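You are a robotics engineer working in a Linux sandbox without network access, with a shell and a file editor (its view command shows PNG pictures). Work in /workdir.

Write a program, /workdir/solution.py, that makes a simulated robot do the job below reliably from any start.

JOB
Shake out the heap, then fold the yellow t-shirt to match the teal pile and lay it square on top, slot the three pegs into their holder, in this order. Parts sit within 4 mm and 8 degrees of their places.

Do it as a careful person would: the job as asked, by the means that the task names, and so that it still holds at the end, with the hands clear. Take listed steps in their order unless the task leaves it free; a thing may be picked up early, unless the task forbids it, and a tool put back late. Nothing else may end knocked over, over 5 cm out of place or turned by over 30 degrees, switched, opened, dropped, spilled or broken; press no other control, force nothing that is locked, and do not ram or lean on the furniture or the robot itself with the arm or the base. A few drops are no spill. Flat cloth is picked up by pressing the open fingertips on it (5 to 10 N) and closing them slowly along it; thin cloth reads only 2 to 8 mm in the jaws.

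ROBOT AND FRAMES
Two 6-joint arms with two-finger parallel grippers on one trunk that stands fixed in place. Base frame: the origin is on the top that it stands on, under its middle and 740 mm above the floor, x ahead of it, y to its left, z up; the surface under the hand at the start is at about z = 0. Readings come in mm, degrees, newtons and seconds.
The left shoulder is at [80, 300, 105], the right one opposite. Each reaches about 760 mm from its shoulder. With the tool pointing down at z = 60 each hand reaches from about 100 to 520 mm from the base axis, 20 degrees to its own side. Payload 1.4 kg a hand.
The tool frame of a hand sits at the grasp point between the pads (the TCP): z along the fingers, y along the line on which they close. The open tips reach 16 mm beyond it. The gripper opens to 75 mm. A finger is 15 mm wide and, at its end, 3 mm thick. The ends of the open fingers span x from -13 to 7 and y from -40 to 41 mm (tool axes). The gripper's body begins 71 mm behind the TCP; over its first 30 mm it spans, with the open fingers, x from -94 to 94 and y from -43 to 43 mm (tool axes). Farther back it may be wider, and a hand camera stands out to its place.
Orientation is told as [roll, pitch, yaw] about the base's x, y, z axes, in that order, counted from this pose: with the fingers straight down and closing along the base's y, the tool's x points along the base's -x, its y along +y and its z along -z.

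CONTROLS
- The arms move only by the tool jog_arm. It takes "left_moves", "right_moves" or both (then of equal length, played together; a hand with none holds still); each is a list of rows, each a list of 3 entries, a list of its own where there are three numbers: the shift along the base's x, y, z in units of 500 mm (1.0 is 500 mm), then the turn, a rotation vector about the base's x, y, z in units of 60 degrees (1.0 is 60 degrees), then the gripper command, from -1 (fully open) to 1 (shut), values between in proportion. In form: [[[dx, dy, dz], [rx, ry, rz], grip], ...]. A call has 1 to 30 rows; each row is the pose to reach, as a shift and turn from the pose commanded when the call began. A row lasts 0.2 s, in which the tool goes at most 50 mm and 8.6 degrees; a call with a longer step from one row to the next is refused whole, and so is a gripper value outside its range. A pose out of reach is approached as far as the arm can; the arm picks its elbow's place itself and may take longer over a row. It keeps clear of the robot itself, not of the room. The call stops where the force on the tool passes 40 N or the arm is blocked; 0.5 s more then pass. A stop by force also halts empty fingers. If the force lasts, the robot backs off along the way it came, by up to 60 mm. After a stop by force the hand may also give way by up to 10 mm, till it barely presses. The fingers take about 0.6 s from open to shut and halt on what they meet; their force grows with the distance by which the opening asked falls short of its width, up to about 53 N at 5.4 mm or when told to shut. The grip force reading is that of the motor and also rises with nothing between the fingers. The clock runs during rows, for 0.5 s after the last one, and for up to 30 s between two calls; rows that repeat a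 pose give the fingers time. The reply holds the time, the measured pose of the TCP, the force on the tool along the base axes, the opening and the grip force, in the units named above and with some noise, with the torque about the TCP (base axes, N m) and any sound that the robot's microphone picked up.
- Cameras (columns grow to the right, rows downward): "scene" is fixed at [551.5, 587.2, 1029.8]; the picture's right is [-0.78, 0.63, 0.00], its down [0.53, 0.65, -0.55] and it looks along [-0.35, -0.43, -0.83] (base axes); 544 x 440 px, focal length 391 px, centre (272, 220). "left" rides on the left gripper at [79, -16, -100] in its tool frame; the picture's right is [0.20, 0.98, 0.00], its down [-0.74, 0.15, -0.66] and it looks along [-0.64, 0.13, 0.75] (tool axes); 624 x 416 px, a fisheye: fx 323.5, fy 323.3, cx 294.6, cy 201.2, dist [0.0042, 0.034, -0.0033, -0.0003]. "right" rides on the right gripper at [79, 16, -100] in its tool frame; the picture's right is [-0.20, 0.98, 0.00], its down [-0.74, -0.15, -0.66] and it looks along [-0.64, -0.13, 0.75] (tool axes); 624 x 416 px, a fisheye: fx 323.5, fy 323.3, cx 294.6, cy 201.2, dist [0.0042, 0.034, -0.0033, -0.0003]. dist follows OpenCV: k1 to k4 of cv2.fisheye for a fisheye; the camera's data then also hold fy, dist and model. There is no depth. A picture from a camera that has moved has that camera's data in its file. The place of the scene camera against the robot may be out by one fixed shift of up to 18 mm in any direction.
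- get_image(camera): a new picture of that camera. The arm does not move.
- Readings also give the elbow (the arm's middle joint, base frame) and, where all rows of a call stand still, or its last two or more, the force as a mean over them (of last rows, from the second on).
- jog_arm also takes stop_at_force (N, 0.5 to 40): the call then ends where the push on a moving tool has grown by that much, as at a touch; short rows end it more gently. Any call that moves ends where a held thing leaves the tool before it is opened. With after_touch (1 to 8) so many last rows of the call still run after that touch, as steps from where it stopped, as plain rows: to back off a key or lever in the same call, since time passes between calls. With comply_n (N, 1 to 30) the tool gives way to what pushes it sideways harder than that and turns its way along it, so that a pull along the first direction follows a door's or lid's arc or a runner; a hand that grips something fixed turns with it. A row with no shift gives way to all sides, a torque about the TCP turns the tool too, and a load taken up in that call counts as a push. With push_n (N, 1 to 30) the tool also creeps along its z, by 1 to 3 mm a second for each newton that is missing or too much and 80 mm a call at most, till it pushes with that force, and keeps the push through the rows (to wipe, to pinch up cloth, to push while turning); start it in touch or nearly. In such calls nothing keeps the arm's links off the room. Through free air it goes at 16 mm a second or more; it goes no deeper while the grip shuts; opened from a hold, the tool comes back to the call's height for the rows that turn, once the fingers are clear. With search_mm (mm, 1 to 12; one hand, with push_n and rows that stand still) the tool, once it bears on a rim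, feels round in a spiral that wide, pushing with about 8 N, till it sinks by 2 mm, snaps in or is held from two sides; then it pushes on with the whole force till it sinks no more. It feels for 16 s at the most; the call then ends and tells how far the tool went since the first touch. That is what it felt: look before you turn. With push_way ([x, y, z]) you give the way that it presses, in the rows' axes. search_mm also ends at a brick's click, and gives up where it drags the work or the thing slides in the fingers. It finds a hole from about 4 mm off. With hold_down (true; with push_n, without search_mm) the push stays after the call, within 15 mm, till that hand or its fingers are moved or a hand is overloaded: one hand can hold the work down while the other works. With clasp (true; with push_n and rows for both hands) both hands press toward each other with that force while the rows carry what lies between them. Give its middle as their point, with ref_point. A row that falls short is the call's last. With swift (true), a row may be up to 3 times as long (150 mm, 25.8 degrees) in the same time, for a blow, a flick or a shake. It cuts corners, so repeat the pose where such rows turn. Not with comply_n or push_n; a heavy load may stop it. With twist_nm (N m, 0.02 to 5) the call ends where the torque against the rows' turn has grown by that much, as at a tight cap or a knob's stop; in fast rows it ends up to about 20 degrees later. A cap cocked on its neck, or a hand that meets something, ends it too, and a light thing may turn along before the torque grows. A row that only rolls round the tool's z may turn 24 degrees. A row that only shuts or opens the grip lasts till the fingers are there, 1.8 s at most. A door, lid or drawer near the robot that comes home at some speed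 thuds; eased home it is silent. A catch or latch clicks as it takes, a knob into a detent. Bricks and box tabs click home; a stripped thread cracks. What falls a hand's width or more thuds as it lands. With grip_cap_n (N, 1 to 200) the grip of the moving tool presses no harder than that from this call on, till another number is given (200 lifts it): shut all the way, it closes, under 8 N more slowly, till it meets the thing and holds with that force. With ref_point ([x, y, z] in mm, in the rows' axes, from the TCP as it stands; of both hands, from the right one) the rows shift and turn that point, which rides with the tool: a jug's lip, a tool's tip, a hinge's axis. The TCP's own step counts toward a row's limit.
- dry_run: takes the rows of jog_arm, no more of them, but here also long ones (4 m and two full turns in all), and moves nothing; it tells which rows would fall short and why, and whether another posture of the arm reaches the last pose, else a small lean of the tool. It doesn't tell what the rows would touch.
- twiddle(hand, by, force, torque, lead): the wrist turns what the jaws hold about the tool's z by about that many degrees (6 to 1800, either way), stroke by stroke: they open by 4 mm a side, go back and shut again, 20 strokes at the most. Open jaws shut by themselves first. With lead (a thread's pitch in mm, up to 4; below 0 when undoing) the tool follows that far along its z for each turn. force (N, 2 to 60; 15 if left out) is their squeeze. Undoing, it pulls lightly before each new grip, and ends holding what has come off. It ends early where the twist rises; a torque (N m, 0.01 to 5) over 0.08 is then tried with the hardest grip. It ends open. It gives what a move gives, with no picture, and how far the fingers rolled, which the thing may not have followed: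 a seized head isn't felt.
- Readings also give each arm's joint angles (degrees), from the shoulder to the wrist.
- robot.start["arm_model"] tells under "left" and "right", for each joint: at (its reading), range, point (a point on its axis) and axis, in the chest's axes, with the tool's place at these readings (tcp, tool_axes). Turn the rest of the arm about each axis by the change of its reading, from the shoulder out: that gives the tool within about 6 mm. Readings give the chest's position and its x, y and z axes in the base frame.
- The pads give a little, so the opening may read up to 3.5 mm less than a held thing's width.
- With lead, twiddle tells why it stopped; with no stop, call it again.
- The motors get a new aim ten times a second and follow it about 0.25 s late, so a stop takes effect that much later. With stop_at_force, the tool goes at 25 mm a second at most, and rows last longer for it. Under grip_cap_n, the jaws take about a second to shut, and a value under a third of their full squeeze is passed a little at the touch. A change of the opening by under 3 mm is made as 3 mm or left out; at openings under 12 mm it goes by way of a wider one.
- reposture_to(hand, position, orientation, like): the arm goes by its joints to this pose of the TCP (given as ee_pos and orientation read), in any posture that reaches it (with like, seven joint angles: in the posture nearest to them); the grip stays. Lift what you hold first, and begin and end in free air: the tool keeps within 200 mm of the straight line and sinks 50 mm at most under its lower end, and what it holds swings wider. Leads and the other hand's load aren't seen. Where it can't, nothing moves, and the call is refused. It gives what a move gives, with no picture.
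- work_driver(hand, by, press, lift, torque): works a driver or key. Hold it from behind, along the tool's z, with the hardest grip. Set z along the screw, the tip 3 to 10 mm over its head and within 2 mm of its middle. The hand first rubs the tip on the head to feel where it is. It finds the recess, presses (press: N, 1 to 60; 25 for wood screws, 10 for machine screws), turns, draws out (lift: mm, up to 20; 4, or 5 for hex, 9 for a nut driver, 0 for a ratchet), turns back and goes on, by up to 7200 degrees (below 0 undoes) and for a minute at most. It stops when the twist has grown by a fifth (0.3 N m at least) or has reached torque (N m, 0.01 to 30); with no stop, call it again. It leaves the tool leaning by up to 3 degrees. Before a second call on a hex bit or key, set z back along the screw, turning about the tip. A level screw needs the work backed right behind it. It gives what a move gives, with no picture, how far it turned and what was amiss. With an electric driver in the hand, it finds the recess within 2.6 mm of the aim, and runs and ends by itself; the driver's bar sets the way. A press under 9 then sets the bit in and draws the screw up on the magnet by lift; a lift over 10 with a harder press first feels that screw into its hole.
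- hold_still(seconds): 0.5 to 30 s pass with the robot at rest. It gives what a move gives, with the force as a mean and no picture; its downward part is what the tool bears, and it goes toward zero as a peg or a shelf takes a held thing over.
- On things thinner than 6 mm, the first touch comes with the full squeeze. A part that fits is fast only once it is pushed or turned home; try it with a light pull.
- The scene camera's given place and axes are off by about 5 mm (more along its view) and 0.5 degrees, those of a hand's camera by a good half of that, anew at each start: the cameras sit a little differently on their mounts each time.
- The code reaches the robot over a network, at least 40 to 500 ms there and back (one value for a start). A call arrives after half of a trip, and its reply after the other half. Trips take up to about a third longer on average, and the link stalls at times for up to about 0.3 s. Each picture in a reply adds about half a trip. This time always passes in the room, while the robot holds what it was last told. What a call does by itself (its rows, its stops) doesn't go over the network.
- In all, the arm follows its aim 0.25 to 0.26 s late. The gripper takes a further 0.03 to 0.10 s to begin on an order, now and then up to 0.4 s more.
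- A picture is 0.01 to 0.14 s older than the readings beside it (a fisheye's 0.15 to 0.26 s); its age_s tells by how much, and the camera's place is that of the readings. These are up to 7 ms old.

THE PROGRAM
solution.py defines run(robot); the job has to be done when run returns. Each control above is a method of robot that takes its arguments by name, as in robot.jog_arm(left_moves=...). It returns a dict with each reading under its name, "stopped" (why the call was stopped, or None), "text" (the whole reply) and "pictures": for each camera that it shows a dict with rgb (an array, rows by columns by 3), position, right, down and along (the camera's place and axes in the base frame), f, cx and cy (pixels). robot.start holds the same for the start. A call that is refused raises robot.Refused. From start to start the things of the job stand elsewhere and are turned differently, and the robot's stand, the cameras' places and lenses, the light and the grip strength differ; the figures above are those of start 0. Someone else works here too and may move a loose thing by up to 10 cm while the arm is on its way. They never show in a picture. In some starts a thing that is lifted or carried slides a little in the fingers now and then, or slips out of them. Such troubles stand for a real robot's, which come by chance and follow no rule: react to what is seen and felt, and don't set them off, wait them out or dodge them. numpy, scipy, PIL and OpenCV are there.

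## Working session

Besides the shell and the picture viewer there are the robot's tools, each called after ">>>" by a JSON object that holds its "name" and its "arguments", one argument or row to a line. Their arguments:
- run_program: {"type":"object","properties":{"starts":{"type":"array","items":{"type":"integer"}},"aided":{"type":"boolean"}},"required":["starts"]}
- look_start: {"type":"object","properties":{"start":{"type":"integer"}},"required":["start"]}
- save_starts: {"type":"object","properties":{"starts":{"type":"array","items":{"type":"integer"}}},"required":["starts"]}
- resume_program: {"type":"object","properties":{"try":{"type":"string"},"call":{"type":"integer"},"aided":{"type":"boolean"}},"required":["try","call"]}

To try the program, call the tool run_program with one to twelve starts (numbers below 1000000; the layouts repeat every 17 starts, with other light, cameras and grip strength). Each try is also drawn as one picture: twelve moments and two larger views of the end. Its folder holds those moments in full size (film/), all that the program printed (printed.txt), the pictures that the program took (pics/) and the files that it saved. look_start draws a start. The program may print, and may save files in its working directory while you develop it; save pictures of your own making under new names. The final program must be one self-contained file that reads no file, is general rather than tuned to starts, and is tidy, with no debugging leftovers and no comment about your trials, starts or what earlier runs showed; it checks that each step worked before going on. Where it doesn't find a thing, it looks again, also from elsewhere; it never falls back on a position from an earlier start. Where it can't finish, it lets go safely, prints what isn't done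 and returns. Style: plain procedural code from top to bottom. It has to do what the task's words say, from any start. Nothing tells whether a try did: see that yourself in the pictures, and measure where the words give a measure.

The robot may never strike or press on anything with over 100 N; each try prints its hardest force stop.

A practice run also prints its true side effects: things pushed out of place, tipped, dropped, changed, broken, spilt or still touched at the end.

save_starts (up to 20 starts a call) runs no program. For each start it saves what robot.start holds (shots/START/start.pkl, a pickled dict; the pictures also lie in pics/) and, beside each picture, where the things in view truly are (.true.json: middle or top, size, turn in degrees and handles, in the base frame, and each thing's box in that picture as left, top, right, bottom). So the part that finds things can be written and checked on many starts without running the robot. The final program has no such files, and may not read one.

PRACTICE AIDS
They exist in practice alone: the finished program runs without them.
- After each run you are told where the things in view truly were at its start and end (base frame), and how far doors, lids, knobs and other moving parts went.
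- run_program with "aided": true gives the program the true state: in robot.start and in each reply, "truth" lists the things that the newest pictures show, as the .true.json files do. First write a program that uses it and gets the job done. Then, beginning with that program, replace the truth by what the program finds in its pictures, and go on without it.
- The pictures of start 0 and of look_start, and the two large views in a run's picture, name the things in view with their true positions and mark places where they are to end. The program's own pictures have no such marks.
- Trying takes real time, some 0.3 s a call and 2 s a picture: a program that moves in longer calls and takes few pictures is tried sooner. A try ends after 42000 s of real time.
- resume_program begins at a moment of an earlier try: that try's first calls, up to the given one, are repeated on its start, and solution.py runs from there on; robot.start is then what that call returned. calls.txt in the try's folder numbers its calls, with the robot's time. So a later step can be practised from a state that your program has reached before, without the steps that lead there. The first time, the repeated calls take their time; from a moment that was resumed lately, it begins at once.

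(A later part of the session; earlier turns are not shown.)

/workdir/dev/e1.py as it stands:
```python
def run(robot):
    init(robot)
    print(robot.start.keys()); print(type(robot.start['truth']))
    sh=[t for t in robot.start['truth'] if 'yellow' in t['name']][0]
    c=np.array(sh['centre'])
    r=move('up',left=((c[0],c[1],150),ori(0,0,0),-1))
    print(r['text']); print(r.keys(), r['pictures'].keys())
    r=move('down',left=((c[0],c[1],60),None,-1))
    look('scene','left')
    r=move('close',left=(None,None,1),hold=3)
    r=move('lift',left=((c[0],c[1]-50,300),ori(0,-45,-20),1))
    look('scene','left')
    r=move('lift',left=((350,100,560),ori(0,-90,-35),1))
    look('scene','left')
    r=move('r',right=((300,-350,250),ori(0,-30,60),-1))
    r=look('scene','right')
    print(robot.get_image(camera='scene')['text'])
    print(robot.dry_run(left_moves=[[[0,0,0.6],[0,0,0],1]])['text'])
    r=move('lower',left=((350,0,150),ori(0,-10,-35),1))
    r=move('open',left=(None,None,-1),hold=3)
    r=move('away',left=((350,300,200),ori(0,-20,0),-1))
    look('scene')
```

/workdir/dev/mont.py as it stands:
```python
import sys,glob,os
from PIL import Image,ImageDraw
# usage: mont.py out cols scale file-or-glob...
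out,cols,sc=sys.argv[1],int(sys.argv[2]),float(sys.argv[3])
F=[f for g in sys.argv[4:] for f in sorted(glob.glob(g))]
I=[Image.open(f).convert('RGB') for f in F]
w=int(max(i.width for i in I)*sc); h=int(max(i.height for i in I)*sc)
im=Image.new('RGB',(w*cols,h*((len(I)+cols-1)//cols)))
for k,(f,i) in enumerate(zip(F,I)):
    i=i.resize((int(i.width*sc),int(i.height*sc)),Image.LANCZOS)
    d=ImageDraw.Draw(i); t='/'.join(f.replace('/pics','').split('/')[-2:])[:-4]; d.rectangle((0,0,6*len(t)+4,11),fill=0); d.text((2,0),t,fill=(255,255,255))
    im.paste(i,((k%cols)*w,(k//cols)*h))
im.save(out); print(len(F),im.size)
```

View /tmp/a.png

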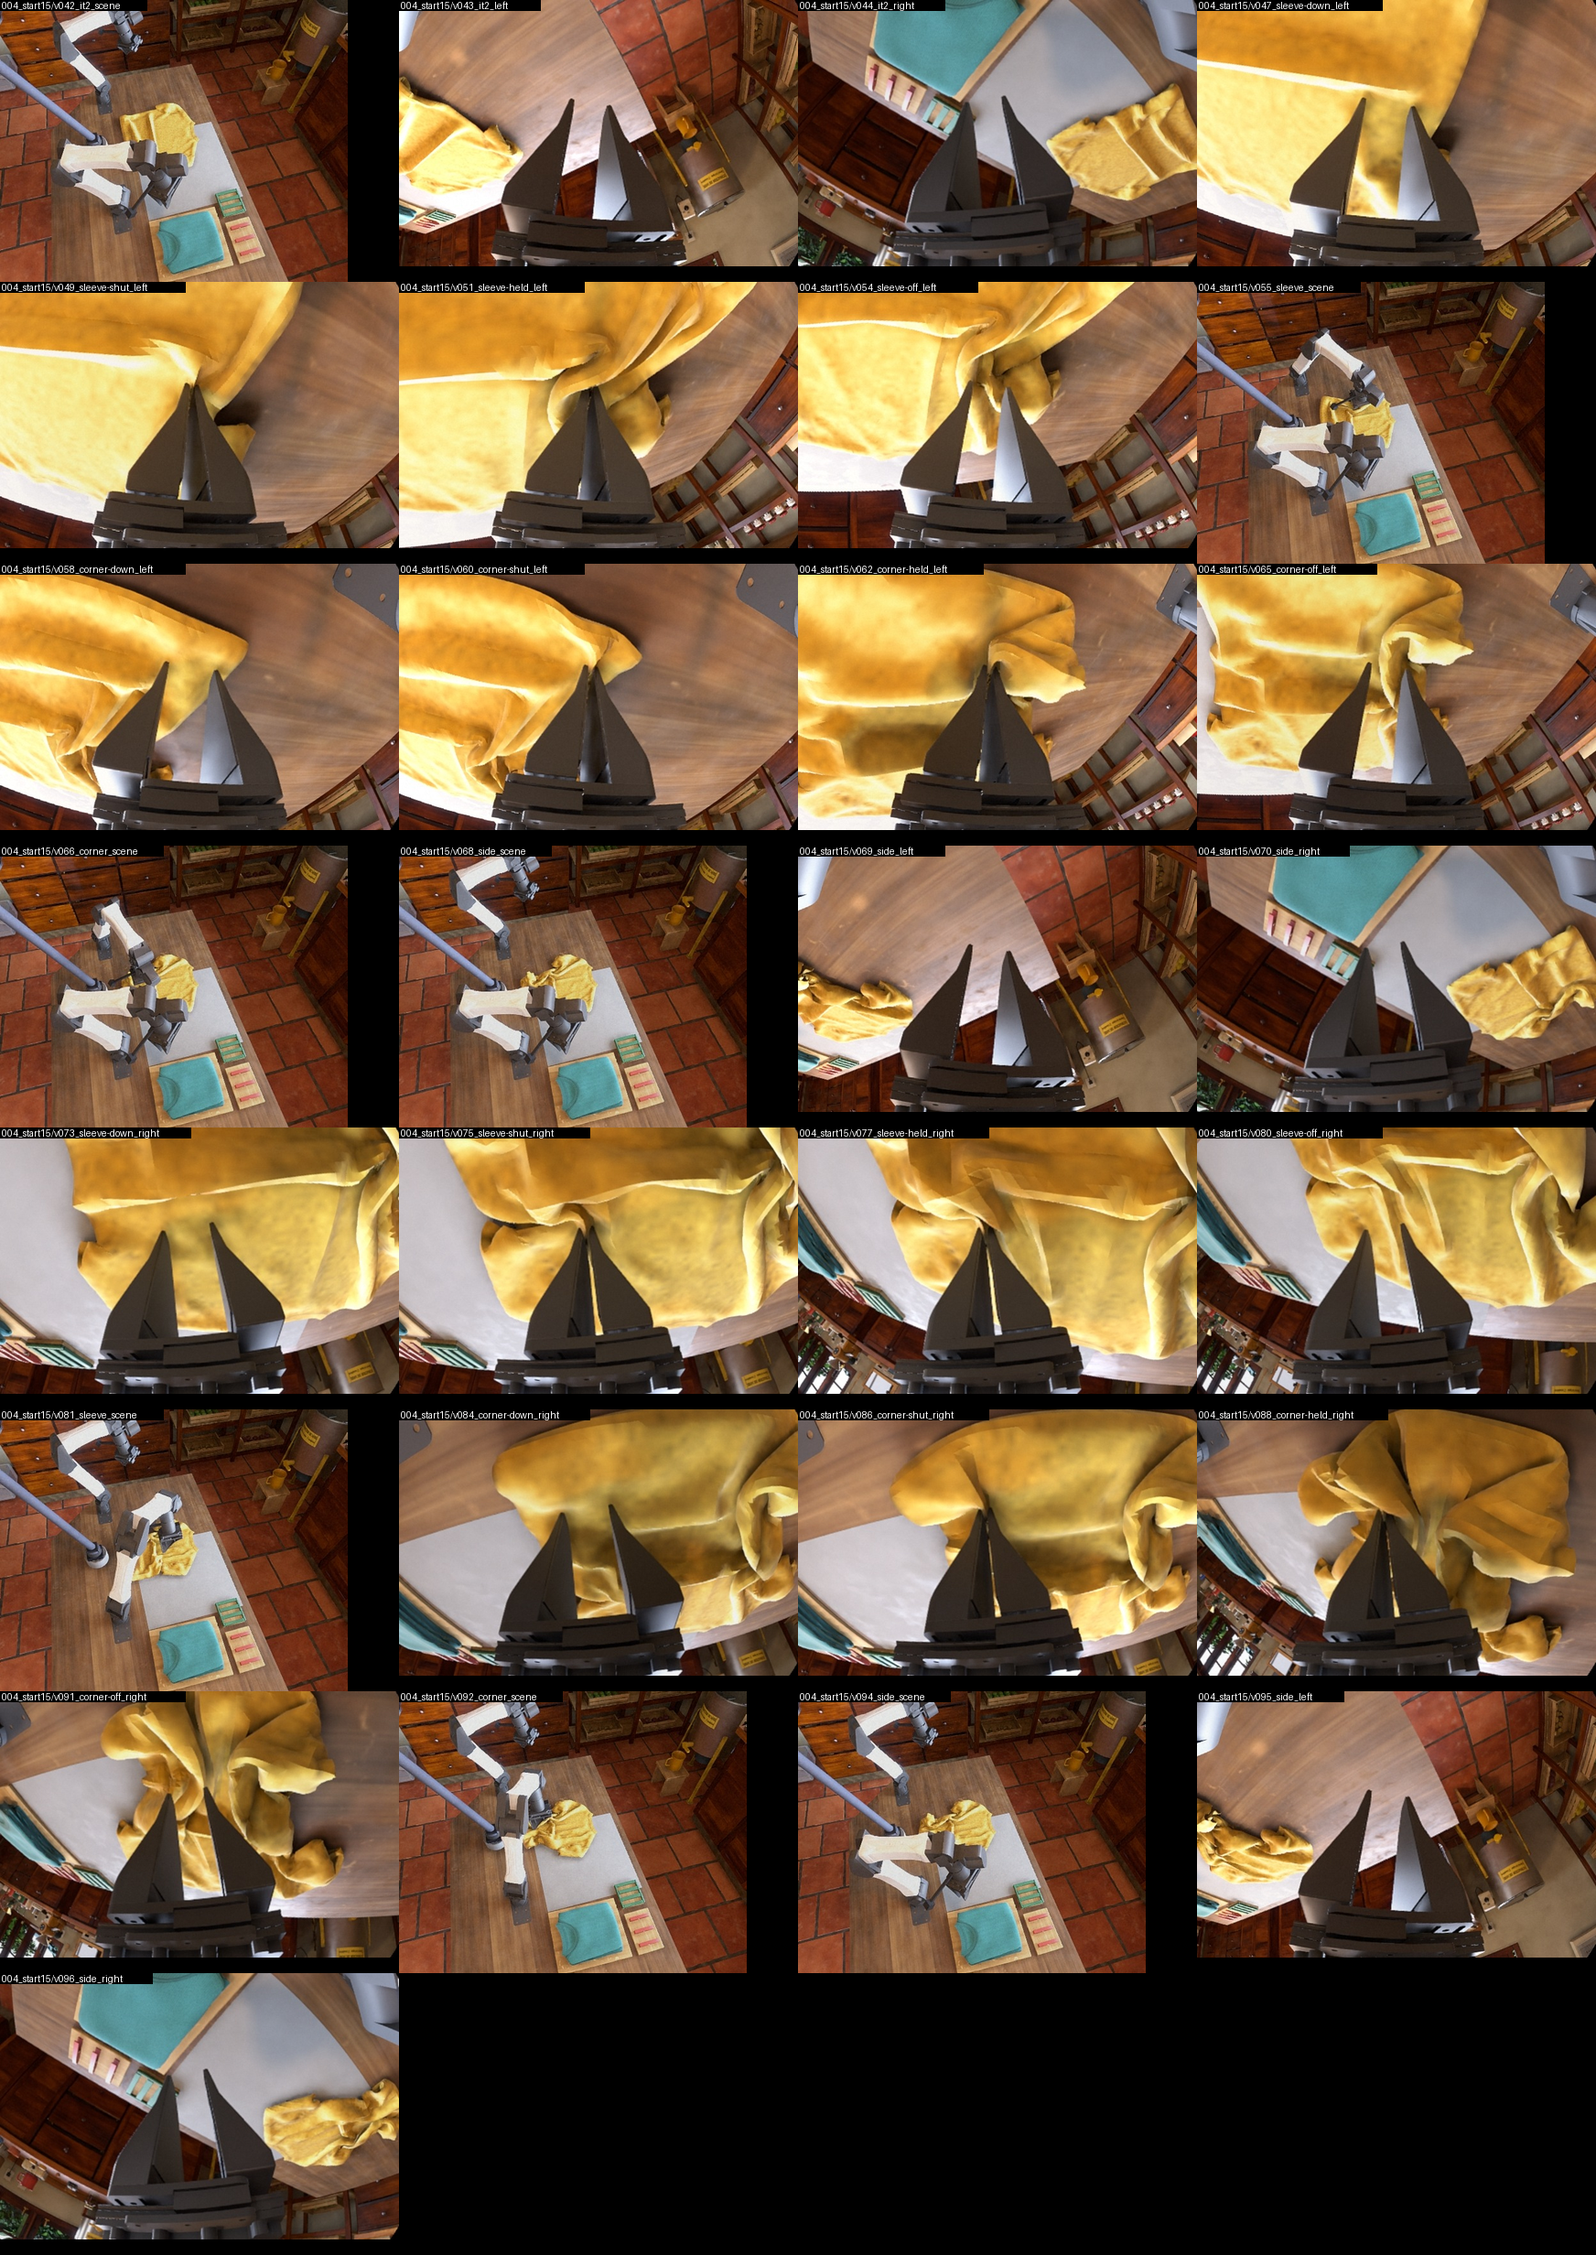

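```bash
cd /workdir/dev; python3 mont.py /tmp/a.png 4 0.62 '../runs/004_start9/v00[3-7]*' '../runs/004_start3/v00[3-7]*' '../runs/004_start6/v00[3-7]*' '../runs/004_start15/v00[3-7]*' '../runs/004_start4/v00[3-7]*'; cat pin.py | head -30; head -32 ../runs/004_start3/log.txt | cut -c1-260
```

```text
20 (1544, 1285)
import sys,re,glob
for s in sys.argv[2].split(','):
    L=open(f'/workdir/runs/{sys.argv[1]}_start{s}/log.txt').read().split('\n'); print('==',s,L[0])
    B=[]
    for l in L:
        if l.startswith('#'): B.append([l])
        elif l.startswith('    ') and B: B[-1].append(l)
    for k,b in enumerate(B):
        if ' close ' in b[0]:
            o=[]
            for l,l2 in zip(b[1:],B[k+1][1:]):
                z=re.search(r'\[\s*(\S+)\s+(\S+)\s+(\S+)\s*\]',l).groups(); f=re.search(r'F \[.*, (\S+)\]',l).group(1)
                o.append('%s(%.0f,%.0f,%.1f) Fz%s w%s>%s'%(l.split()[0][0],*map(float,z),f,'/'.join(l.split()[-2:]),'/'.join(l2.split()[-2:])))
            print('  ',B[k-2][0].split()[1][:6],'%.1fs'%(float(b[0].split(' t ')[1].split()[0])-float(B[k-1][0].split(' t ')[1].split()[0])),' | '.join(o))
{'pinch': 'push', 'deep': 26, 'it1': 'Q', 'hem': 'x', 'fold': 'two', 'b': 92, 'sl': 30, 'more': 0}
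#1 heap over t 2.0 wall 5  
    left [284.5 278.1  90. ] [-0.2, 0.1, 25.5] F [2.3, -0.4, 1.1] w 36.0 0.0
    right [379.6  87.1  93.6] [7.0, -14.4, 25.1] F [-4.3, -4.5, -1.0] w 36.0 0.1
#2 down t 3.3 wall 20  
    left [288.  277.8   5.3] [-0.1, -0.3, 25.9] F [0.0, -0.3, 6.4] w 36.0 0.1
    right [379.8  77.3   4.8] [3.6, -7.5, 25.4] F [-3.6, -4.7, 5.8] w 36.0 0.2
  TRUTH heap-down {'centre': [357.0, 185.0, 32.0], 'corners': [[283.0, 285.0, 7.0], [256.0, 235.0, 1.0], [385.0, 75.0, 5.0], [451.0, 168.0, 18.0]], 'top_z': 112.0, 'own_corners': [[292.0, 183.0, 2.0], [347.0, 181.0, 2.0], [385.0, 88.0, 1.0], [300.0, 263.0, 1.0
#5 close t 6.1 wall 125  
    left [291.4 264.2   2.5] [1.2, 0.3, 25.6] F [-1.3, 3.0, 9.1] w 1.6 54.4
    right [374.5  89.3   4.9] [2.6, -7.4, 26.2] F [-3.6, -5.9, 7.4] w 0.0 39.9
  TRUTH heap-shut {'centre': [358.0, 184.0, 31.0], 'corners': [[354.0, 279.0, 5.0], [254.0, 211.0, 3.0], [371.0, 70.0, 0.0], [451.0, 168.0, 18.0]], 'top_z': 109.0, 'own_corners': [[291.0, 182.0, 1.0], [348.0, 178.0, 1.0], [390.0, 83.0, 1.0], [301.0, 261.0, 1.0
#8 lift t 9.5 wall 212  
    left [403.1 126.3 327.9] [-21.8, -35.0, 7.6] F [-1.8, 1.2, -4.8] w 1.6 53.9
    right [ 395.6 -125.9  323.8] [21.0, -34.7, -7.5] F [2.3, 1.5, 2.4] w 0.0 39.9
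#9 spread t 10.3 wall 230  
    left [401.7 149.  328.1] [-18.9, -36.0, 6.3] F [-0.3, -0.7, -0.8] w 1.6 54.0
    right [ 403.3 -149.4  332.1] [19.3, -36.4, -6.6] F [-2.9, 0.3, -5.0] w 0.0 39.9
span 298.3767622141342 tension 0.5350599900660058
#10 spread t 11.2 wall 249  
    left [400.4 171.4 330.3] [-16.7, -36.7, 5.5] F [2.3, -0.8, 3.3] w 1.6 54.1
    right [ 398.3 -168.4  326.9] [16.6, -36.2, -5.2] F [0.0, 0.0, -1.0] w 0.0 40.1
span 339.8427351945178 tension 0.3716250288520849
#11 spread t 12.2 wall 271  
    left [399.6 190.  329.7] [-14.8, -37.7, 5.1] F [-1.7, -0.5, -3.1] w 1.6 54.3
    right [ 399.6 -190.2  329.4] [14.5, -37.6, -4.9] F [3.0, 1.7, 4.1] w 0.0 39.5
span 380.20002136505224 tension 1.103335257053892
#12 spread t 13.1 wall 290  
    left [400.9 209.6 329.7] [-12.2, -38.4, 4.4] F [1.5, -1.9, 2.0] w 1.6 54.2
    right [ 400.4 -210.7  329.7] [12.2, -38.4, -4.5] F [1.2, 0.6, -0.1] w 0.0 40.1
span 420.23051066995873 tension 1.2498221736136241
#13 ease t 13.9 wall 310  
```

View /tmp/a.png

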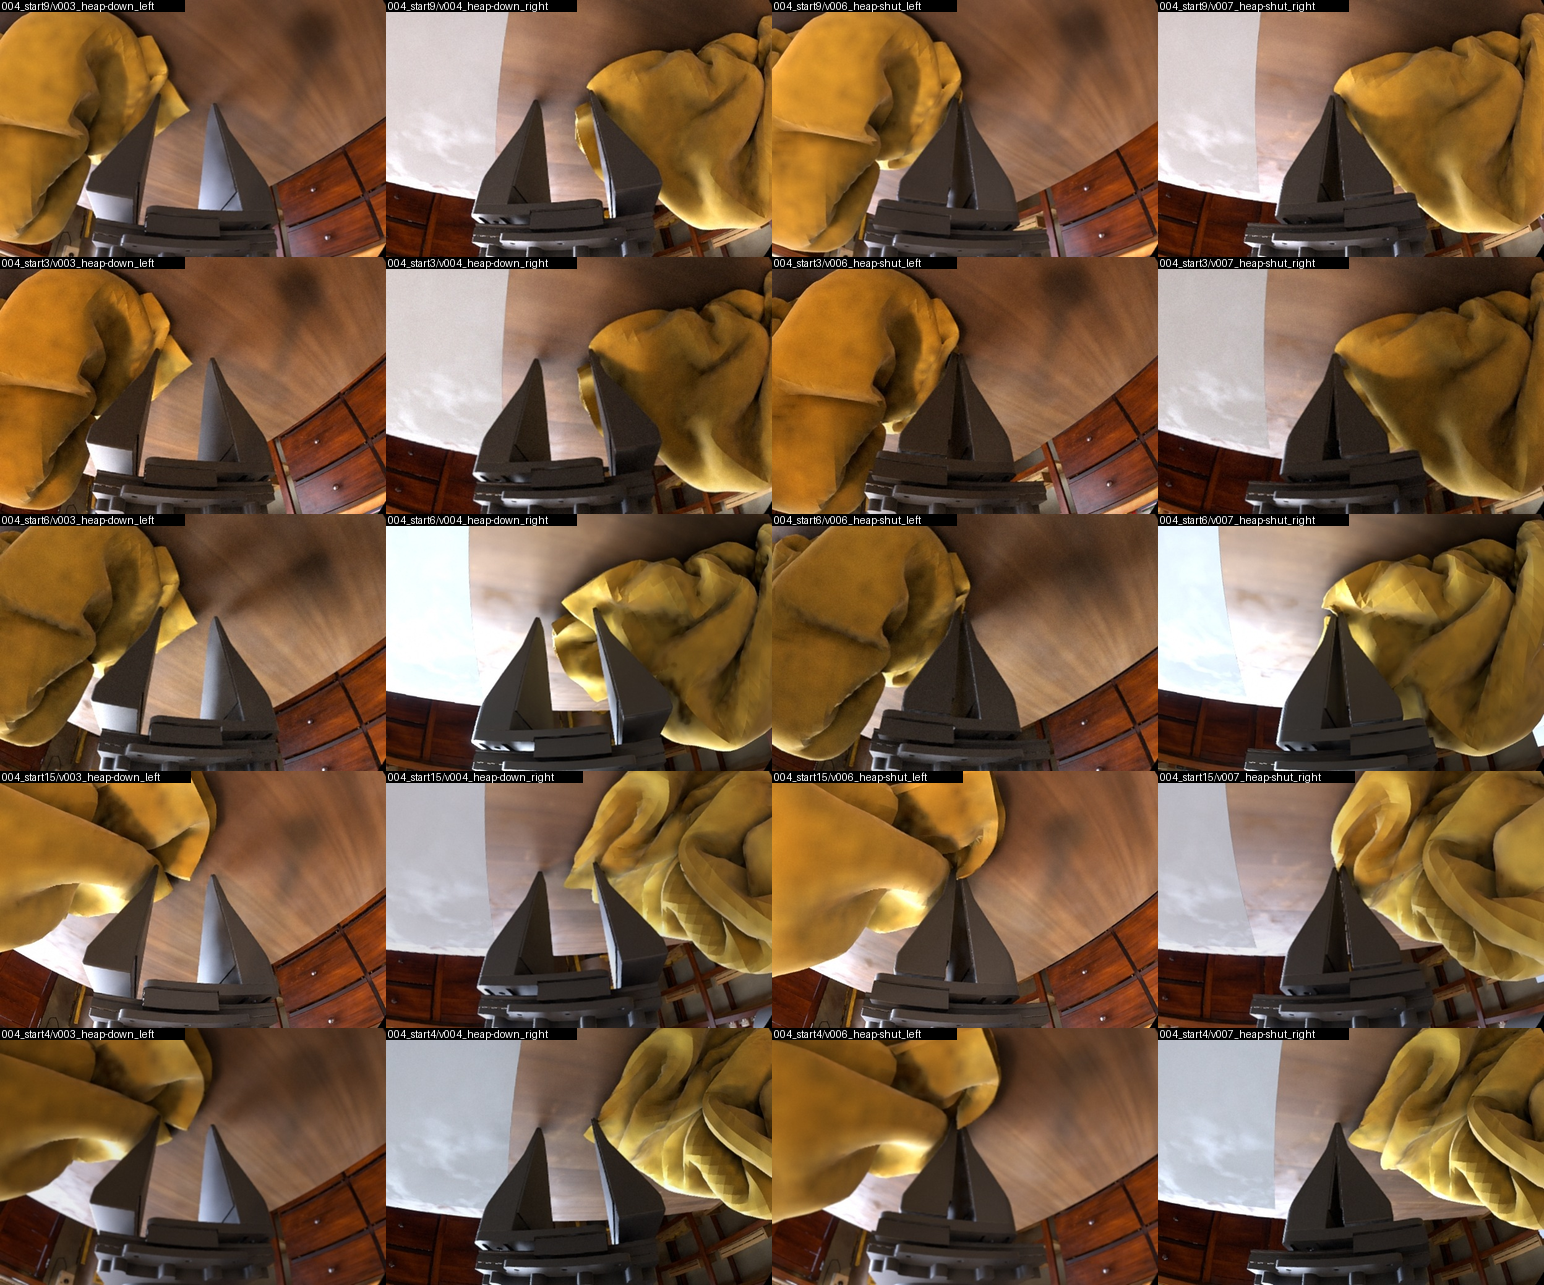

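```bash
cd /workdir/runs; for s in 2 5 6 9 1 8 13 15 16 7 4; do echo == $s; sed -n '2,11p' 004_start$s/log.txt | grep -A2 -E '^#(2|5) ' | grep -v '^--' | cut -c1-110 | grep -v '^#'; grep 'TRUTH hang1' 004_start$s/log.txt | sed 's/.*own_corners/own/' ; done
```

```text
== 2
    left [287.2 277.9   4.8] [-0.2, 0.0, 25.8] F [2.7, -0.4, 7.4] w 35.9 0.2
    right [378.6  79.    7. ] [3.2, -7.4, 25.7] F [-3.0, -3.9, 5.6] w 35.9 0.1
    left [292.8 262.1   2.4] [0.3, 0.2, 25.5] F [-1.3, 2.6, 7.0] w 2.3 6.5
    right [372.1  91.7   6.9] [2.5, -7.5, 25.9] F [-3.3, -6.2, 6.5] w 1.9 7.1
own': [[414.0, 164.0, 5.0], [432.0, -124.0, 2.0], [415.0, -209.0, 330.0], [401.0, 201.0, 328.0]], 'lies_open': 0.2, 'neck': [463.0, -15.0, 209.0]}
== 5
    left [287.5 272.8   4.7] [0.0, -0.3, 25.8] F [-0.5, 1.5, 5.3] w 36.0 0.0
    right [378.4  84.    6.3] [4.9, -8.8, 25.3] F [2.1, 0.0, 13.6] w 36.0 0.2
    left [291.1 258.2   4.1] [0.7, 0.0, 25.8] F [-1.9, 1.9, 6.2] w 1.8 56.8
    right [372.8  95.    8.2] [3.4, -9.0, 25.7] F [-2.3, -6.1, 8.1] w 4.0 6.8
own': [[331.0, -93.0, 186.0], [391.0, -181.0, 233.0], [404.0, -209.0, 331.0], [415.0, 210.0, 325.0]], 'lies_open': 0.28, 'neck': [433.0, -11.0, 201.0]}
== 6
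    left [286.5 282.2   4. ] [0.0, -0.2, 25.8] F [-0.1, 0.1, 2.1] w 36.0 0.1
    right [382.6  79.7   6.1] [3.7, -8.2, 25.6] F [3.1, 3.0, 11.2] w 35.9 0.0
    left [291.5 265.6  -0. ] [0.3, 0.2, 25.6] F [-1.6, 2.8, 6.0] w 2.5 7.9
    right [376.5  93.1   6.7] [3.2, -8.2, 25.9] F [-3.0, -5.4, 7.3] w 1.7 53.2
own': [[326.0, -96.0, 192.0], [392.0, -187.0, 237.0], [405.0, -213.0, 335.0], [404.0, 192.0, 329.0]], 'lies_open': 0.29, 'neck': [441.0, -11.0, 206.0]}
== 9
    left [284.7 282.2   3.5] [0.1, 0.2, 26.0] F [-0.3, 0.1, 2.2] w 36.0 0.1
    right [382.5  75.9   5.8] [3.6, -7.8, 25.4] F [1.8, 4.1, 8.5] w 36.0 0.0
    left [289.7 268.6   2.2] [0.9, 0.4, 25.5] F [-0.9, 2.8, 10.4] w 2.5 7.5
    right [375.2  89.6   5.8] [3.1, -7.7, 25.7] F [-3.2, -7.0, 5.5] w 1.4 54.0
own': [[402.0, 170.0, 15.0], [420.0, -126.0, 2.0], [412.0, -206.0, 333.0], [404.0, 200.0, 346.0]], 'lies_open': 0.21, 'neck': [448.0, -12.0, 203.0]}
== 1
    left [324.1 279.9   3.8] [-0.2, 0.1, 25.8] F [-1.7, -0.8, 4.6] w 36.0 0.0
    right [419.   80.8   6.8] [5.8, -14.1, 24.8] F [3.5, 3.1, 4.8] w 36.0 0.2
    left [328.3 266.4   2.7] [1.0, 0.1, 25.2] F [-2.5, 3.4, 8.9] w 2.6 8.6
    right [413.8  97.7   6.8] [5.8, -14.6, 25.2] F [1.0, -1.2, 10.2] w 1.7 55.1
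own': [[380.0, -154.0, 14.0], [408.0, 138.0, 2.0], [393.0, 201.0, 334.0], [395.0, -193.0, 317.0]], 'lies_open': 0.21, 'neck': [370.0, 14.0, 189.0]}
== 8
    left [325.5 274.8   3.3] [-0.2, 0.1, 25.8] F [2.4, 0.6, 7.5] w 36.0 0.1
    right [413.8  84.8   4.6] [5.9, -13.9, 24.9] F [-4.9, -4.3, 4.4] w 36.0 0.0
    left [328.8 260.    2.8] [0.6, 0.6, 25.6] F [-2.7, 2.2, 6.4] w 1.8 52.4
    right [408.4  98.8   5.6] [5.0, -14.4, 25.3] F [0.3, -3.0, 9.6] w 2.9 9.9
own': [[387.0, -212.0, 80.0], [392.0, 67.0, 27.0], [406.0, 206.0, 312.0], [398.0, -212.0, 327.0]], 'lies_open': 0.15, 'neck': [368.0, -12.0, 197.0]}
== 13
    left [323.1 276.9   4.4] [-0.1, -0.2, 25.9] F [-0.2, 0.7, 2.5] w 36.0 0.0
    right [417.3  81.8   8.6] [5.4, -13.4, 25.1] F [-5.5, -6.0, 1.7] w 36.0 0.2
    left [327.4 262.4   2.3] [0.7, -0.1, 26.0] F [-1.5, 3.3, 8.8] w 2.2 51.4
    right [411.5  96.2   8.3] [4.8, -13.8, 25.4] F [-3.4, -6.1, 7.0] w 1.2 51.8
own': [[417.0, -126.0, 2.0], [386.0, 158.0, 6.0], [397.0, 198.0, 332.0], [405.0, -194.0, 315.0]], 'lies_open': 0.2, 'neck': [358.0, 20.0, 191.0]}
== 15
    left [321.9 282.2   4.2] [-0.1, 0.0, 25.9] F [0.9, -0.6, 1.7] w 36.0 0.1
    right [413.5  78.5   5.4] [5.5, -13.7, 25.3] F [-5.6, -7.1, 5.2] w 36.0 0.0
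    left [326.2 268.    1.7] [1.1, 0.4, 25.8] F [0.4, 2.2, 8.4] w 2.8 10.0
    right [408.7  95.5   4.9] [5.1, -14.4, 25.4] F [-4.1, -6.7, 6.1] w 2.8 7.5
own': [[386.0, -143.0, 7.0], [382.0, 146.0, 4.0], [396.0, 208.0, 331.0], [401.0, -196.0, 328.0]], 'lies_open': 0.2, 'neck': [360.0, -2.0, 195.0]}
== 16
    left [324.6 274.6   4.6] [0.0, 0.0, 25.8] F [-1.2, 0.1, 3.8] w 35.9 0.0
    right [415.9  84.5   8.8] [5.9, -14.4, 24.9] F [3.4, 4.3, 8.3] w 35.9 0.1
    left [327.5 260.9   3.3] [0.9, 0.6, 25.5] F [-2.2, 2.7, 7.6] w 2.7 11.6
    right [411.   99.8   7.7] [5.4, -14.5, 25.3] F [-2.7, -5.4, 4.6] w 1.9 57.5
own': [[413.0, -137.0, 3.0], [402.0, 156.0, 3.0], [399.0, 202.0, 326.0], [401.0, -193.0, 318.0]], 'lies_open': 0.19, 'neck': [393.0, 6.0, 185.0]}
== 7
    left [289.2 272.9   4.6] [-0.1, 0.1, 25.9] F [0.1, 0.7, 4.6] w 36.0 0.0
    right [375.8  80.9   5.8] [3.9, -8.2, 25.5] F [3.5, 5.0, 8.7] w 36.2 0.4
    left [292.9 258.    3.9] [0.8, 0.8, 25.5] F [-1.9, 1.9, 5.7] w 2.2 52.1
    right [368.2  94.8   6. ] [3.2, -8.1, 25.9] F [4.1, 1.6, 10.1] w 0.0 40.7
own': [[407.0, 249.0, 65.0], [346.0, 185.0, 9.0], [388.0, 94.0, 1.0], [415.0, 214.0, 322.0]], 'lies_open': 0.14, 'neck': [462.0, 202.0, 95.0]}
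== 4
    left [320.8 283.    5.8] [-0.2, 0.0, 26.0] F [0.1, -0.4, 1.0] w 36.0 0.0
    right [417.7  74.5   9.3] [5.6, -13.5, 24.9] F [4.2, 4.4, 8.5] w 35.8 0.0
    left [326.7 267.7   1.6] [0.0, 0.1, 25.7] F [-1.7, 3.3, 7.5] w 1.9 55.9
    right [412.9  84.3   7.1] [3.4, -13.3, 25.5] F [-4.3, -8.9, 4.5] w 0.0 43.8
own': [[413.0, 179.0, 1.0], [336.0, 163.0, 10.0], [393.0, 198.0, 346.0], [403.0, 96.0, 6.0]], 'lies_open': 0.15, 'neck': [364.0, 215.0, 90.0]}
```

```bash
cd /workdir/runs; python3 -c "import mujoco; print(mujoco.__version__)"; cat 004_start15/calls.txt | head -30; grep -h -i 'row\|reach\|block' 004_start*/log.txt | sed 's/^#[0-9]* //' | cut -c1-330 | head -20
```

```text
3.10.0
1 2.0 s jog_arm
2 3.2 s jog_arm
3 3.3 s get_image
4 3.5 s get_image
5 5.4 s jog_arm
6 5.5 s get_image
7 5.8 s get_image
8 8.7 s jog_arm
9 9.5 s jog_arm
10 10.3 s jog_arm
11 11.2 s jog_arm
12 12.1 s jog_arm
13 12.9 s jog_arm
14 14.3 s jog_arm
15 14.5 s get_image
16 16.0 s jog_arm
17 18.4 s jog_arm
18 19.5 s jog_arm
19 20.9 s jog_arm
20 21.1 s get_image
21 21.3 s get_image
22 21.5 s get_image
23 22.8 s jog_arm
24 23.8 s jog_arm
25 23.9 s get_image
26 24.1 s get_image
27 26.0 s jog_arm
28 26.2 s get_image
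29 26.4 s get_image
30 29.3 s jog_arm
lay t 44.0 wall 1128  ['right hand out of reach, approached as far as the arm can: row 12 (row 12: the arm would meet the other arm; short by 25.0 mm and 0.0 degrees)']
side over t 53.7 wall 1225 stopped in row 6 (left hand): the arm was blocked (arm near the other arm); the commanded pose is now the measured one ['left hand out of reach, approached as far as the arm can: row 5 (row 5: the arm would meet the other arm; short by 12.0 mm and 2.0 degrees)', 'right hand out of reach, approached as 
down t 55.1 wall 1229  ['left hand out of reach, approached as far as the arm can: row 3 (row 3: the arm would meet the other arm; short by 21.0 mm and 1.0 degrees)', 'right hand out of reach, approached as far as the arm can: row 3 (row 3: the arm would meet the other arm; short by 4.0 mm and 0.0 degrees)']
fold t 60.1 wall 1248 stopped in row 1 (left hand): the arm was blocked (arm near the other arm); the commanded pose is now the measured one ['left hand out of reach, approached as far as the arm can: row 1 (row 1: the arm would meet the other arm; short by 23.0 mm and 2.0 degrees)', 'right hand out of reach, approached as far a
side over t 69.9 wall 1285  ['left hand out of reach, approached as far as the arm can: row 5 (row 5: the arm would meet the other arm; short by 36.0 mm and 3.0 degrees)', 'right hand out of reach, approached as far as the arm can: row 5 (row 5: the arm would meet the other arm; short by 22.0 mm and 3.0 degrees)']
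down t 71.0 wall 1288  ['left hand out of reach, approached as far as the arm can: row 1 (row 1: the arm would meet the other arm; short by 18.0 mm and 1.0 degrees)', 'right hand out of reach, approached as far as the arm can: row 1 (row 1: the arm would meet the other arm; short by 17.0 mm and 1.0 degrees)']
fold t 76.0 wall 1308 stopped in row 1 (left hand): the arm was blocked (arm near the other arm); the commanded pose is now the measured one ['left hand out of reach, approached as far as the arm can: row 1 (row 1: the arm would meet the other arm; short by 19.0 mm and 2.0 degrees)', 'right hand out of reach, approached as far a
side over t 48.7 wall 1091  ['right hand out of reach, approached as far as the arm can: row 4 (row 4: the arm would meet the other arm; short by 10.0 mm and 1.0 degrees)']
down t 49.6 wall 1093 stopped in row 1 (left hand): the arm was blocked (arm near the other arm); the commanded pose is now the measured one ['left hand out of reach, approached as far as the arm can: row 1 (row 1: the arm would meet the other arm; short by 14.0 mm and 1.0 degrees)', 'right hand out of reach, approached as far a
fold t 53.5 wall 1111  ['left hand out of reach, approached as far as the arm can: row 1 (row 1: the arm would meet the other arm; short by 19.0 mm and 2.0 degrees)']
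side over t 63.0 wall 1145  ['left hand out of reach, approached as far as the arm can: row 5 (row 5: the arm would meet the other arm; short by 38.0 mm and 4.0 degrees)', 'right hand out of reach, approached as far as the arm can: row 5 (row 5: the arm would meet the other arm; short by 20.0 mm and 3.0 degrees)']
down t 63.9 wall 1148 stopped in row 1 (left hand): the arm was blocked (forearm on the other arm); the commanded pose is now the measured one ['left hand out of reach, approached as far as the arm can: row 1 (row 1: the arm would meet the other arm; short by 21.0 mm and 2.0 degrees)', 'right hand out of reach, approached as far
fold t 67.9 wall 1165  ['left hand out of reach, approached as far as the arm can: row 1 (row 1: the arm would meet the other arm; short by 9.0 mm and 1.0 degrees)', 'right hand out of reach, approached as far as the arm can: row 1 (row 1: the arm would meet the other arm; short by 31.0 mm and 2.0 degrees)', 'the left forearm le
hem over t 24.9 wall 552  ['right hand out of reach, approached as far as the arm can: row 5 (row 5: the arm would meet the other arm; short by 15.0 mm and 1.0 degrees)']
down t 25.8 wall 554 stopped in row 1 (left hand): the arm was blocked (hand on the other arm); the commanded pose is now the measured one ['left hand out of reach, approached as far as the arm can: row 1 (row 1: the arm would meet the other arm; short by 14.0 mm and 1.0 degrees)', 'right hand out of reach, approached as far as 
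lay t 36.8 wall 592  ['left hand out of reach, approached as far as the arm can: row 7 (row 7: the arm would meet the other arm; short by 34.0 mm and 3.0 degrees)']
UNREACHABLE right [268. 478.  10.]
UNREACHABLE right [266. 463.  40.]
UNREACHABLE right [267. 465.  35.]
UNREACHABLE right [267. 468.  30.]
```

```bash
cd /workdir/dev; python3 - <<'E'
import glob,cv2,numpy as np
F=[]
for s in (2,9,1,13,15,16,8):
    for t in ('hang1','hang2'):
        f=glob.glob(f'../runs/004_start{s}/v*_{t}_scene.jpg')
        im=cv2.imread(f[0]); h=cv2.cvtColor(im,cv2.COLOR_BGR2HSV)
        m=((h[...,0]>18)&(h[...,0]<34)&(h[...,1]>70)&(h[...,2]>120)).astype(np.uint8)
        n,l,st,c=cv2.connectedComponentsWithStats(m); k=1+st[1:,4].argmax(); x,y=c[k]
        M=np.array([[1.6,0,200-1.6*x],[0,1.6,200-1.6*y]]); o=cv2.warpAffine(im,M,(400,400),flags=cv2.INTER_CUBIC)
        cv2.putText(o,f'{s} {t}',(3,14),0,.5,(255,255,255),1); F.append(o)
F+= [F[0]*0]*2
cv2.imwrite('/tmp/a.png',np.vstack([np.hstack(F[i:i+4]) for i in range(0,16,4)]))
E
for s in 2 9 1 13 15 16 8; do grep 'TRUTH hang2' ../runs/004_start$s/log.txt | sed 's/.*own_corners/own/' ; done
```

```text
own': [[382.0, 139.0, 308.0], [378.0, -137.0, 306.0], [397.0, -186.0, 227.0], [368.0, 159.0, 249.0]], 'lies_open': 0.15, 'neck': [363.0, 0.0, 166.0]}
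own': [[365.0, 156.0, 363.0], [369.0, -135.0, 409.0], [341.0, -174.0, 251.0], [329.0, 153.0, 243.0]], 'lies_open': 0.16, 'neck': [360.0, -21.0, 172.0]}
own': [[355.0, -148.0, 341.0], [375.0, 133.0, 318.0], [379.0, 170.0, 204.0], [382.0, -156.0, 221.0]], 'lies_open': 0.18, 'neck': [369.0, -13.0, 156.0]}
own': [[332.0, -122.0, 291.0], [365.0, 153.0, 360.0], [350.0, 152.0, 198.0], [402.0, -164.0, 237.0]], 'lies_open': 0.16, 'neck': [377.0, -52.0, 157.0]}
own': [[379.0, -121.0, 427.0], [372.0, 121.0, 419.0], [329.0, 158.0, 237.0], [348.0, -157.0, 241.0]], 'lies_open': 0.17, 'neck': [367.0, -16.0, 165.0]}
own': [[372.0, -129.0, 341.0], [385.0, 124.0, 409.0], [318.0, 121.0, 189.0], [361.0, -152.0, 182.0]], 'lies_open': 0.18, 'neck': [367.0, 17.0, 105.0]}
own': [[508.0, -179.0, 56.0], [497.0, 62.0, 5.0], [255.0, 211.0, 1.0], [237.0, -219.0, 3.0]], 'lies_open': 0.64, 'neck': [309.0, 9.0, 2.0]}
```

View /tmp/a.png

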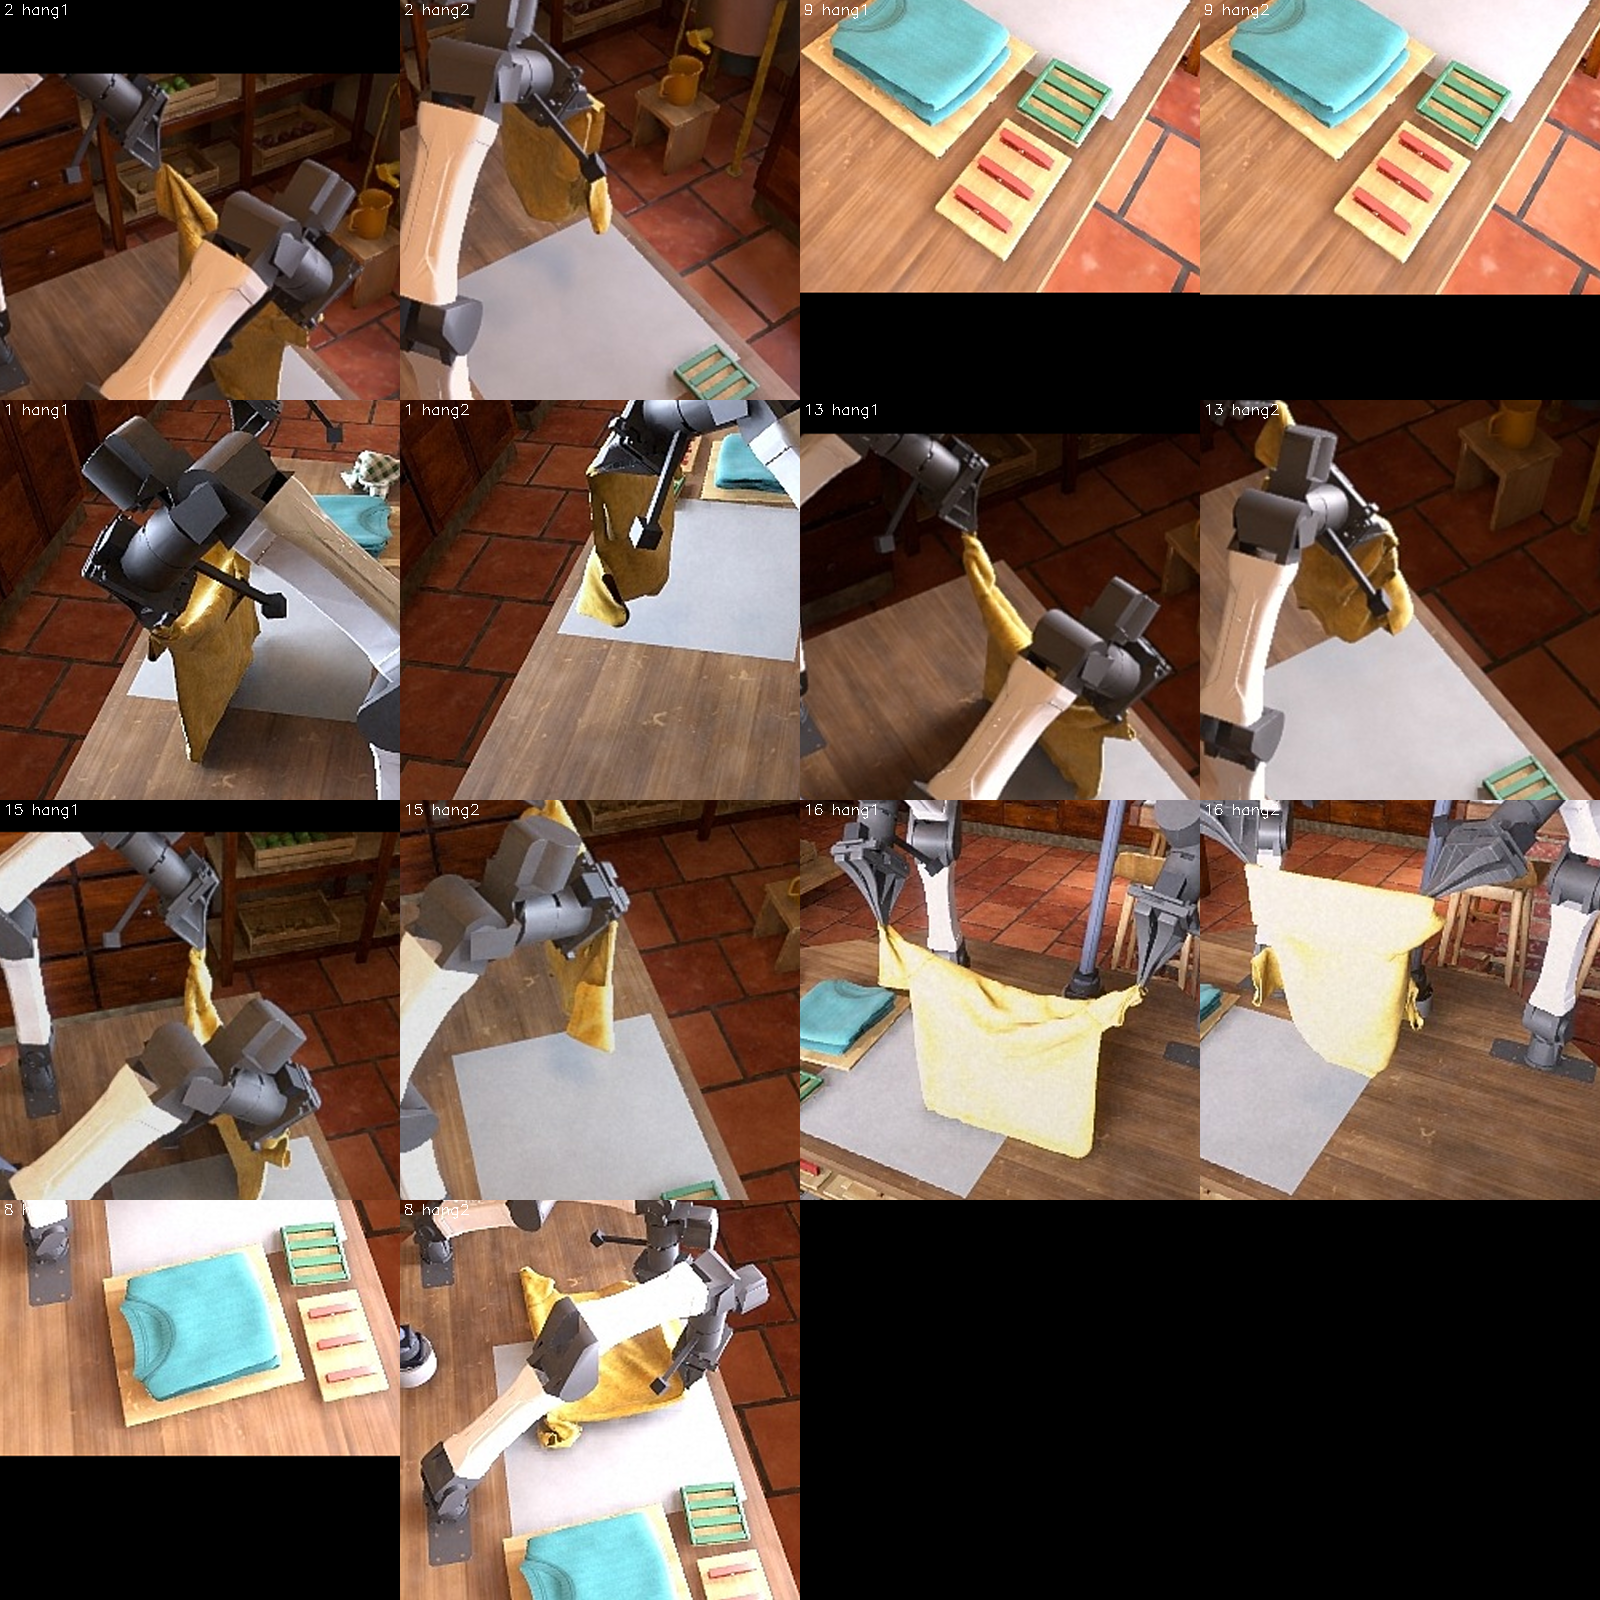

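```bash
cd /workdir; grep -n -i -B1 -A12 'dry' dev/e1.py | head -60; grep -h -i -A6 'dry' runs/002_start3/*.txt | cut -c1-400 | head -50; cat dev/kin.py | head -40; cat dev/ws.txt | head -30
```

```text
17-    print(robot.get_image(camera='scene')['text'])
18:    print(robot.dry_run(left_moves=[[[0,0,0.6],[0,0,0],1]])['text'])
19-    r=move('lower',left=((350,0,150),ori(0,-10,-35),1))
20-    r=move('open',left=(None,None,-1),hold=3)
21-    r=move('away',left=((350,300,200),ori(0,-20,0),-1))
22-    look('scene')
16 13.5 s dry_run
17 16.6 s jog_arm
18 18.5 s jog_arm
19 20.8 s jog_arm
20 21.0 s get_image
import pickle, numpy as np
from scipy.spatial.transform import Rotation as Rot
from scipy.optimize import least_squares
S=pickle.load(open('/workdir/shots/0/start.pkl','rb'))
AM=S['arm_model']; CH=np.array([0,0,105.])
R0=np.diag([-1.,1,-1])
IDX=[0,1,3,4,5,6]
def fk(h,q,links=False):
    m=AM[h]; R=np.eye(3); t=np.zeros(3); pts=[]
    for k,i in enumerate(IDX):
        a=np.array(m['axis'][i]); a=a/np.linalg.norm(a); p=np.array(m['point'][i])
        pts.append(R@p+t+CH)
        r=Rot.from_rotvec(a*np.radians(q[k]-m['at'][i])).as_matrix()
        t=R@(p-r@p)+t; R=R@r
    P=R@np.array(m['tcp'])+t+CH; RR=R@np.array(m['tool_axes']).T
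    return (P,RR,pts) if links else (P,RR)
def ik(h,p,R,q0=None):
    m=AM[h]; lo=np.array([m['range'][i][0] for i in IDX]); hi=np.array([m['range'][i][1] for i in IDX])
    def f(q):
        P,RR=fk(h,q); return np.r_[P-p,200*Rot.from_matrix(RR@R.T).as_rotvec()]
    if q0 is None: q0=np.array([m['at'][i] for i in IDX])
    r=least_squares(f,np.clip(q0,lo+.1,hi-.1),bounds=(lo,hi),max_nfev=60)
    return r.x,np.linalg.norm(r.fun)
def ori(roll,pitch,yaw): return Rot.from_euler('xyz',[roll,pitch,yaw],degrees=True).as_matrix()@R0
if __name__=='__main__':
    for pitch in (0,-20,-45,-70,-90):
        print('pitch',pitch,' rows z, cols radius from arm base')
        for z in range(800,-1,-50):
            print('%4d'%z,''.join('#' if ik('left',np.array([60+r,300,z]),ori(0,pitch,0))[1]<2 else '.' for r in range(50,801,25)))
        print('     50  150 250 350 450 550 650 750')
pitch 0  rows z, cols radius from arm base
 800 ...............................
 750 ...............................
 700 ...............................
 650 ...............................
 600 ...............................
 550 ...............................
 500 ...............................
 450 ...............................
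 400 ...............................
 350 ...............................
 300 ...............................
 250 ...............................
 200 ...............................
 150 ..###########..................
 100 ###############................
  50 #################..............
   0 ##################.............
     50  150 250 350 450 550 650 750
pitch -20  rows z, cols radius from arm base
 800 ...............................
 750 ...............................
 700 ...............................
 650 ...............................
 600 ...............................
 550 ...............................
 500 ...............................
 450 ...............................
 400 ...............................
 350 ...............................
```

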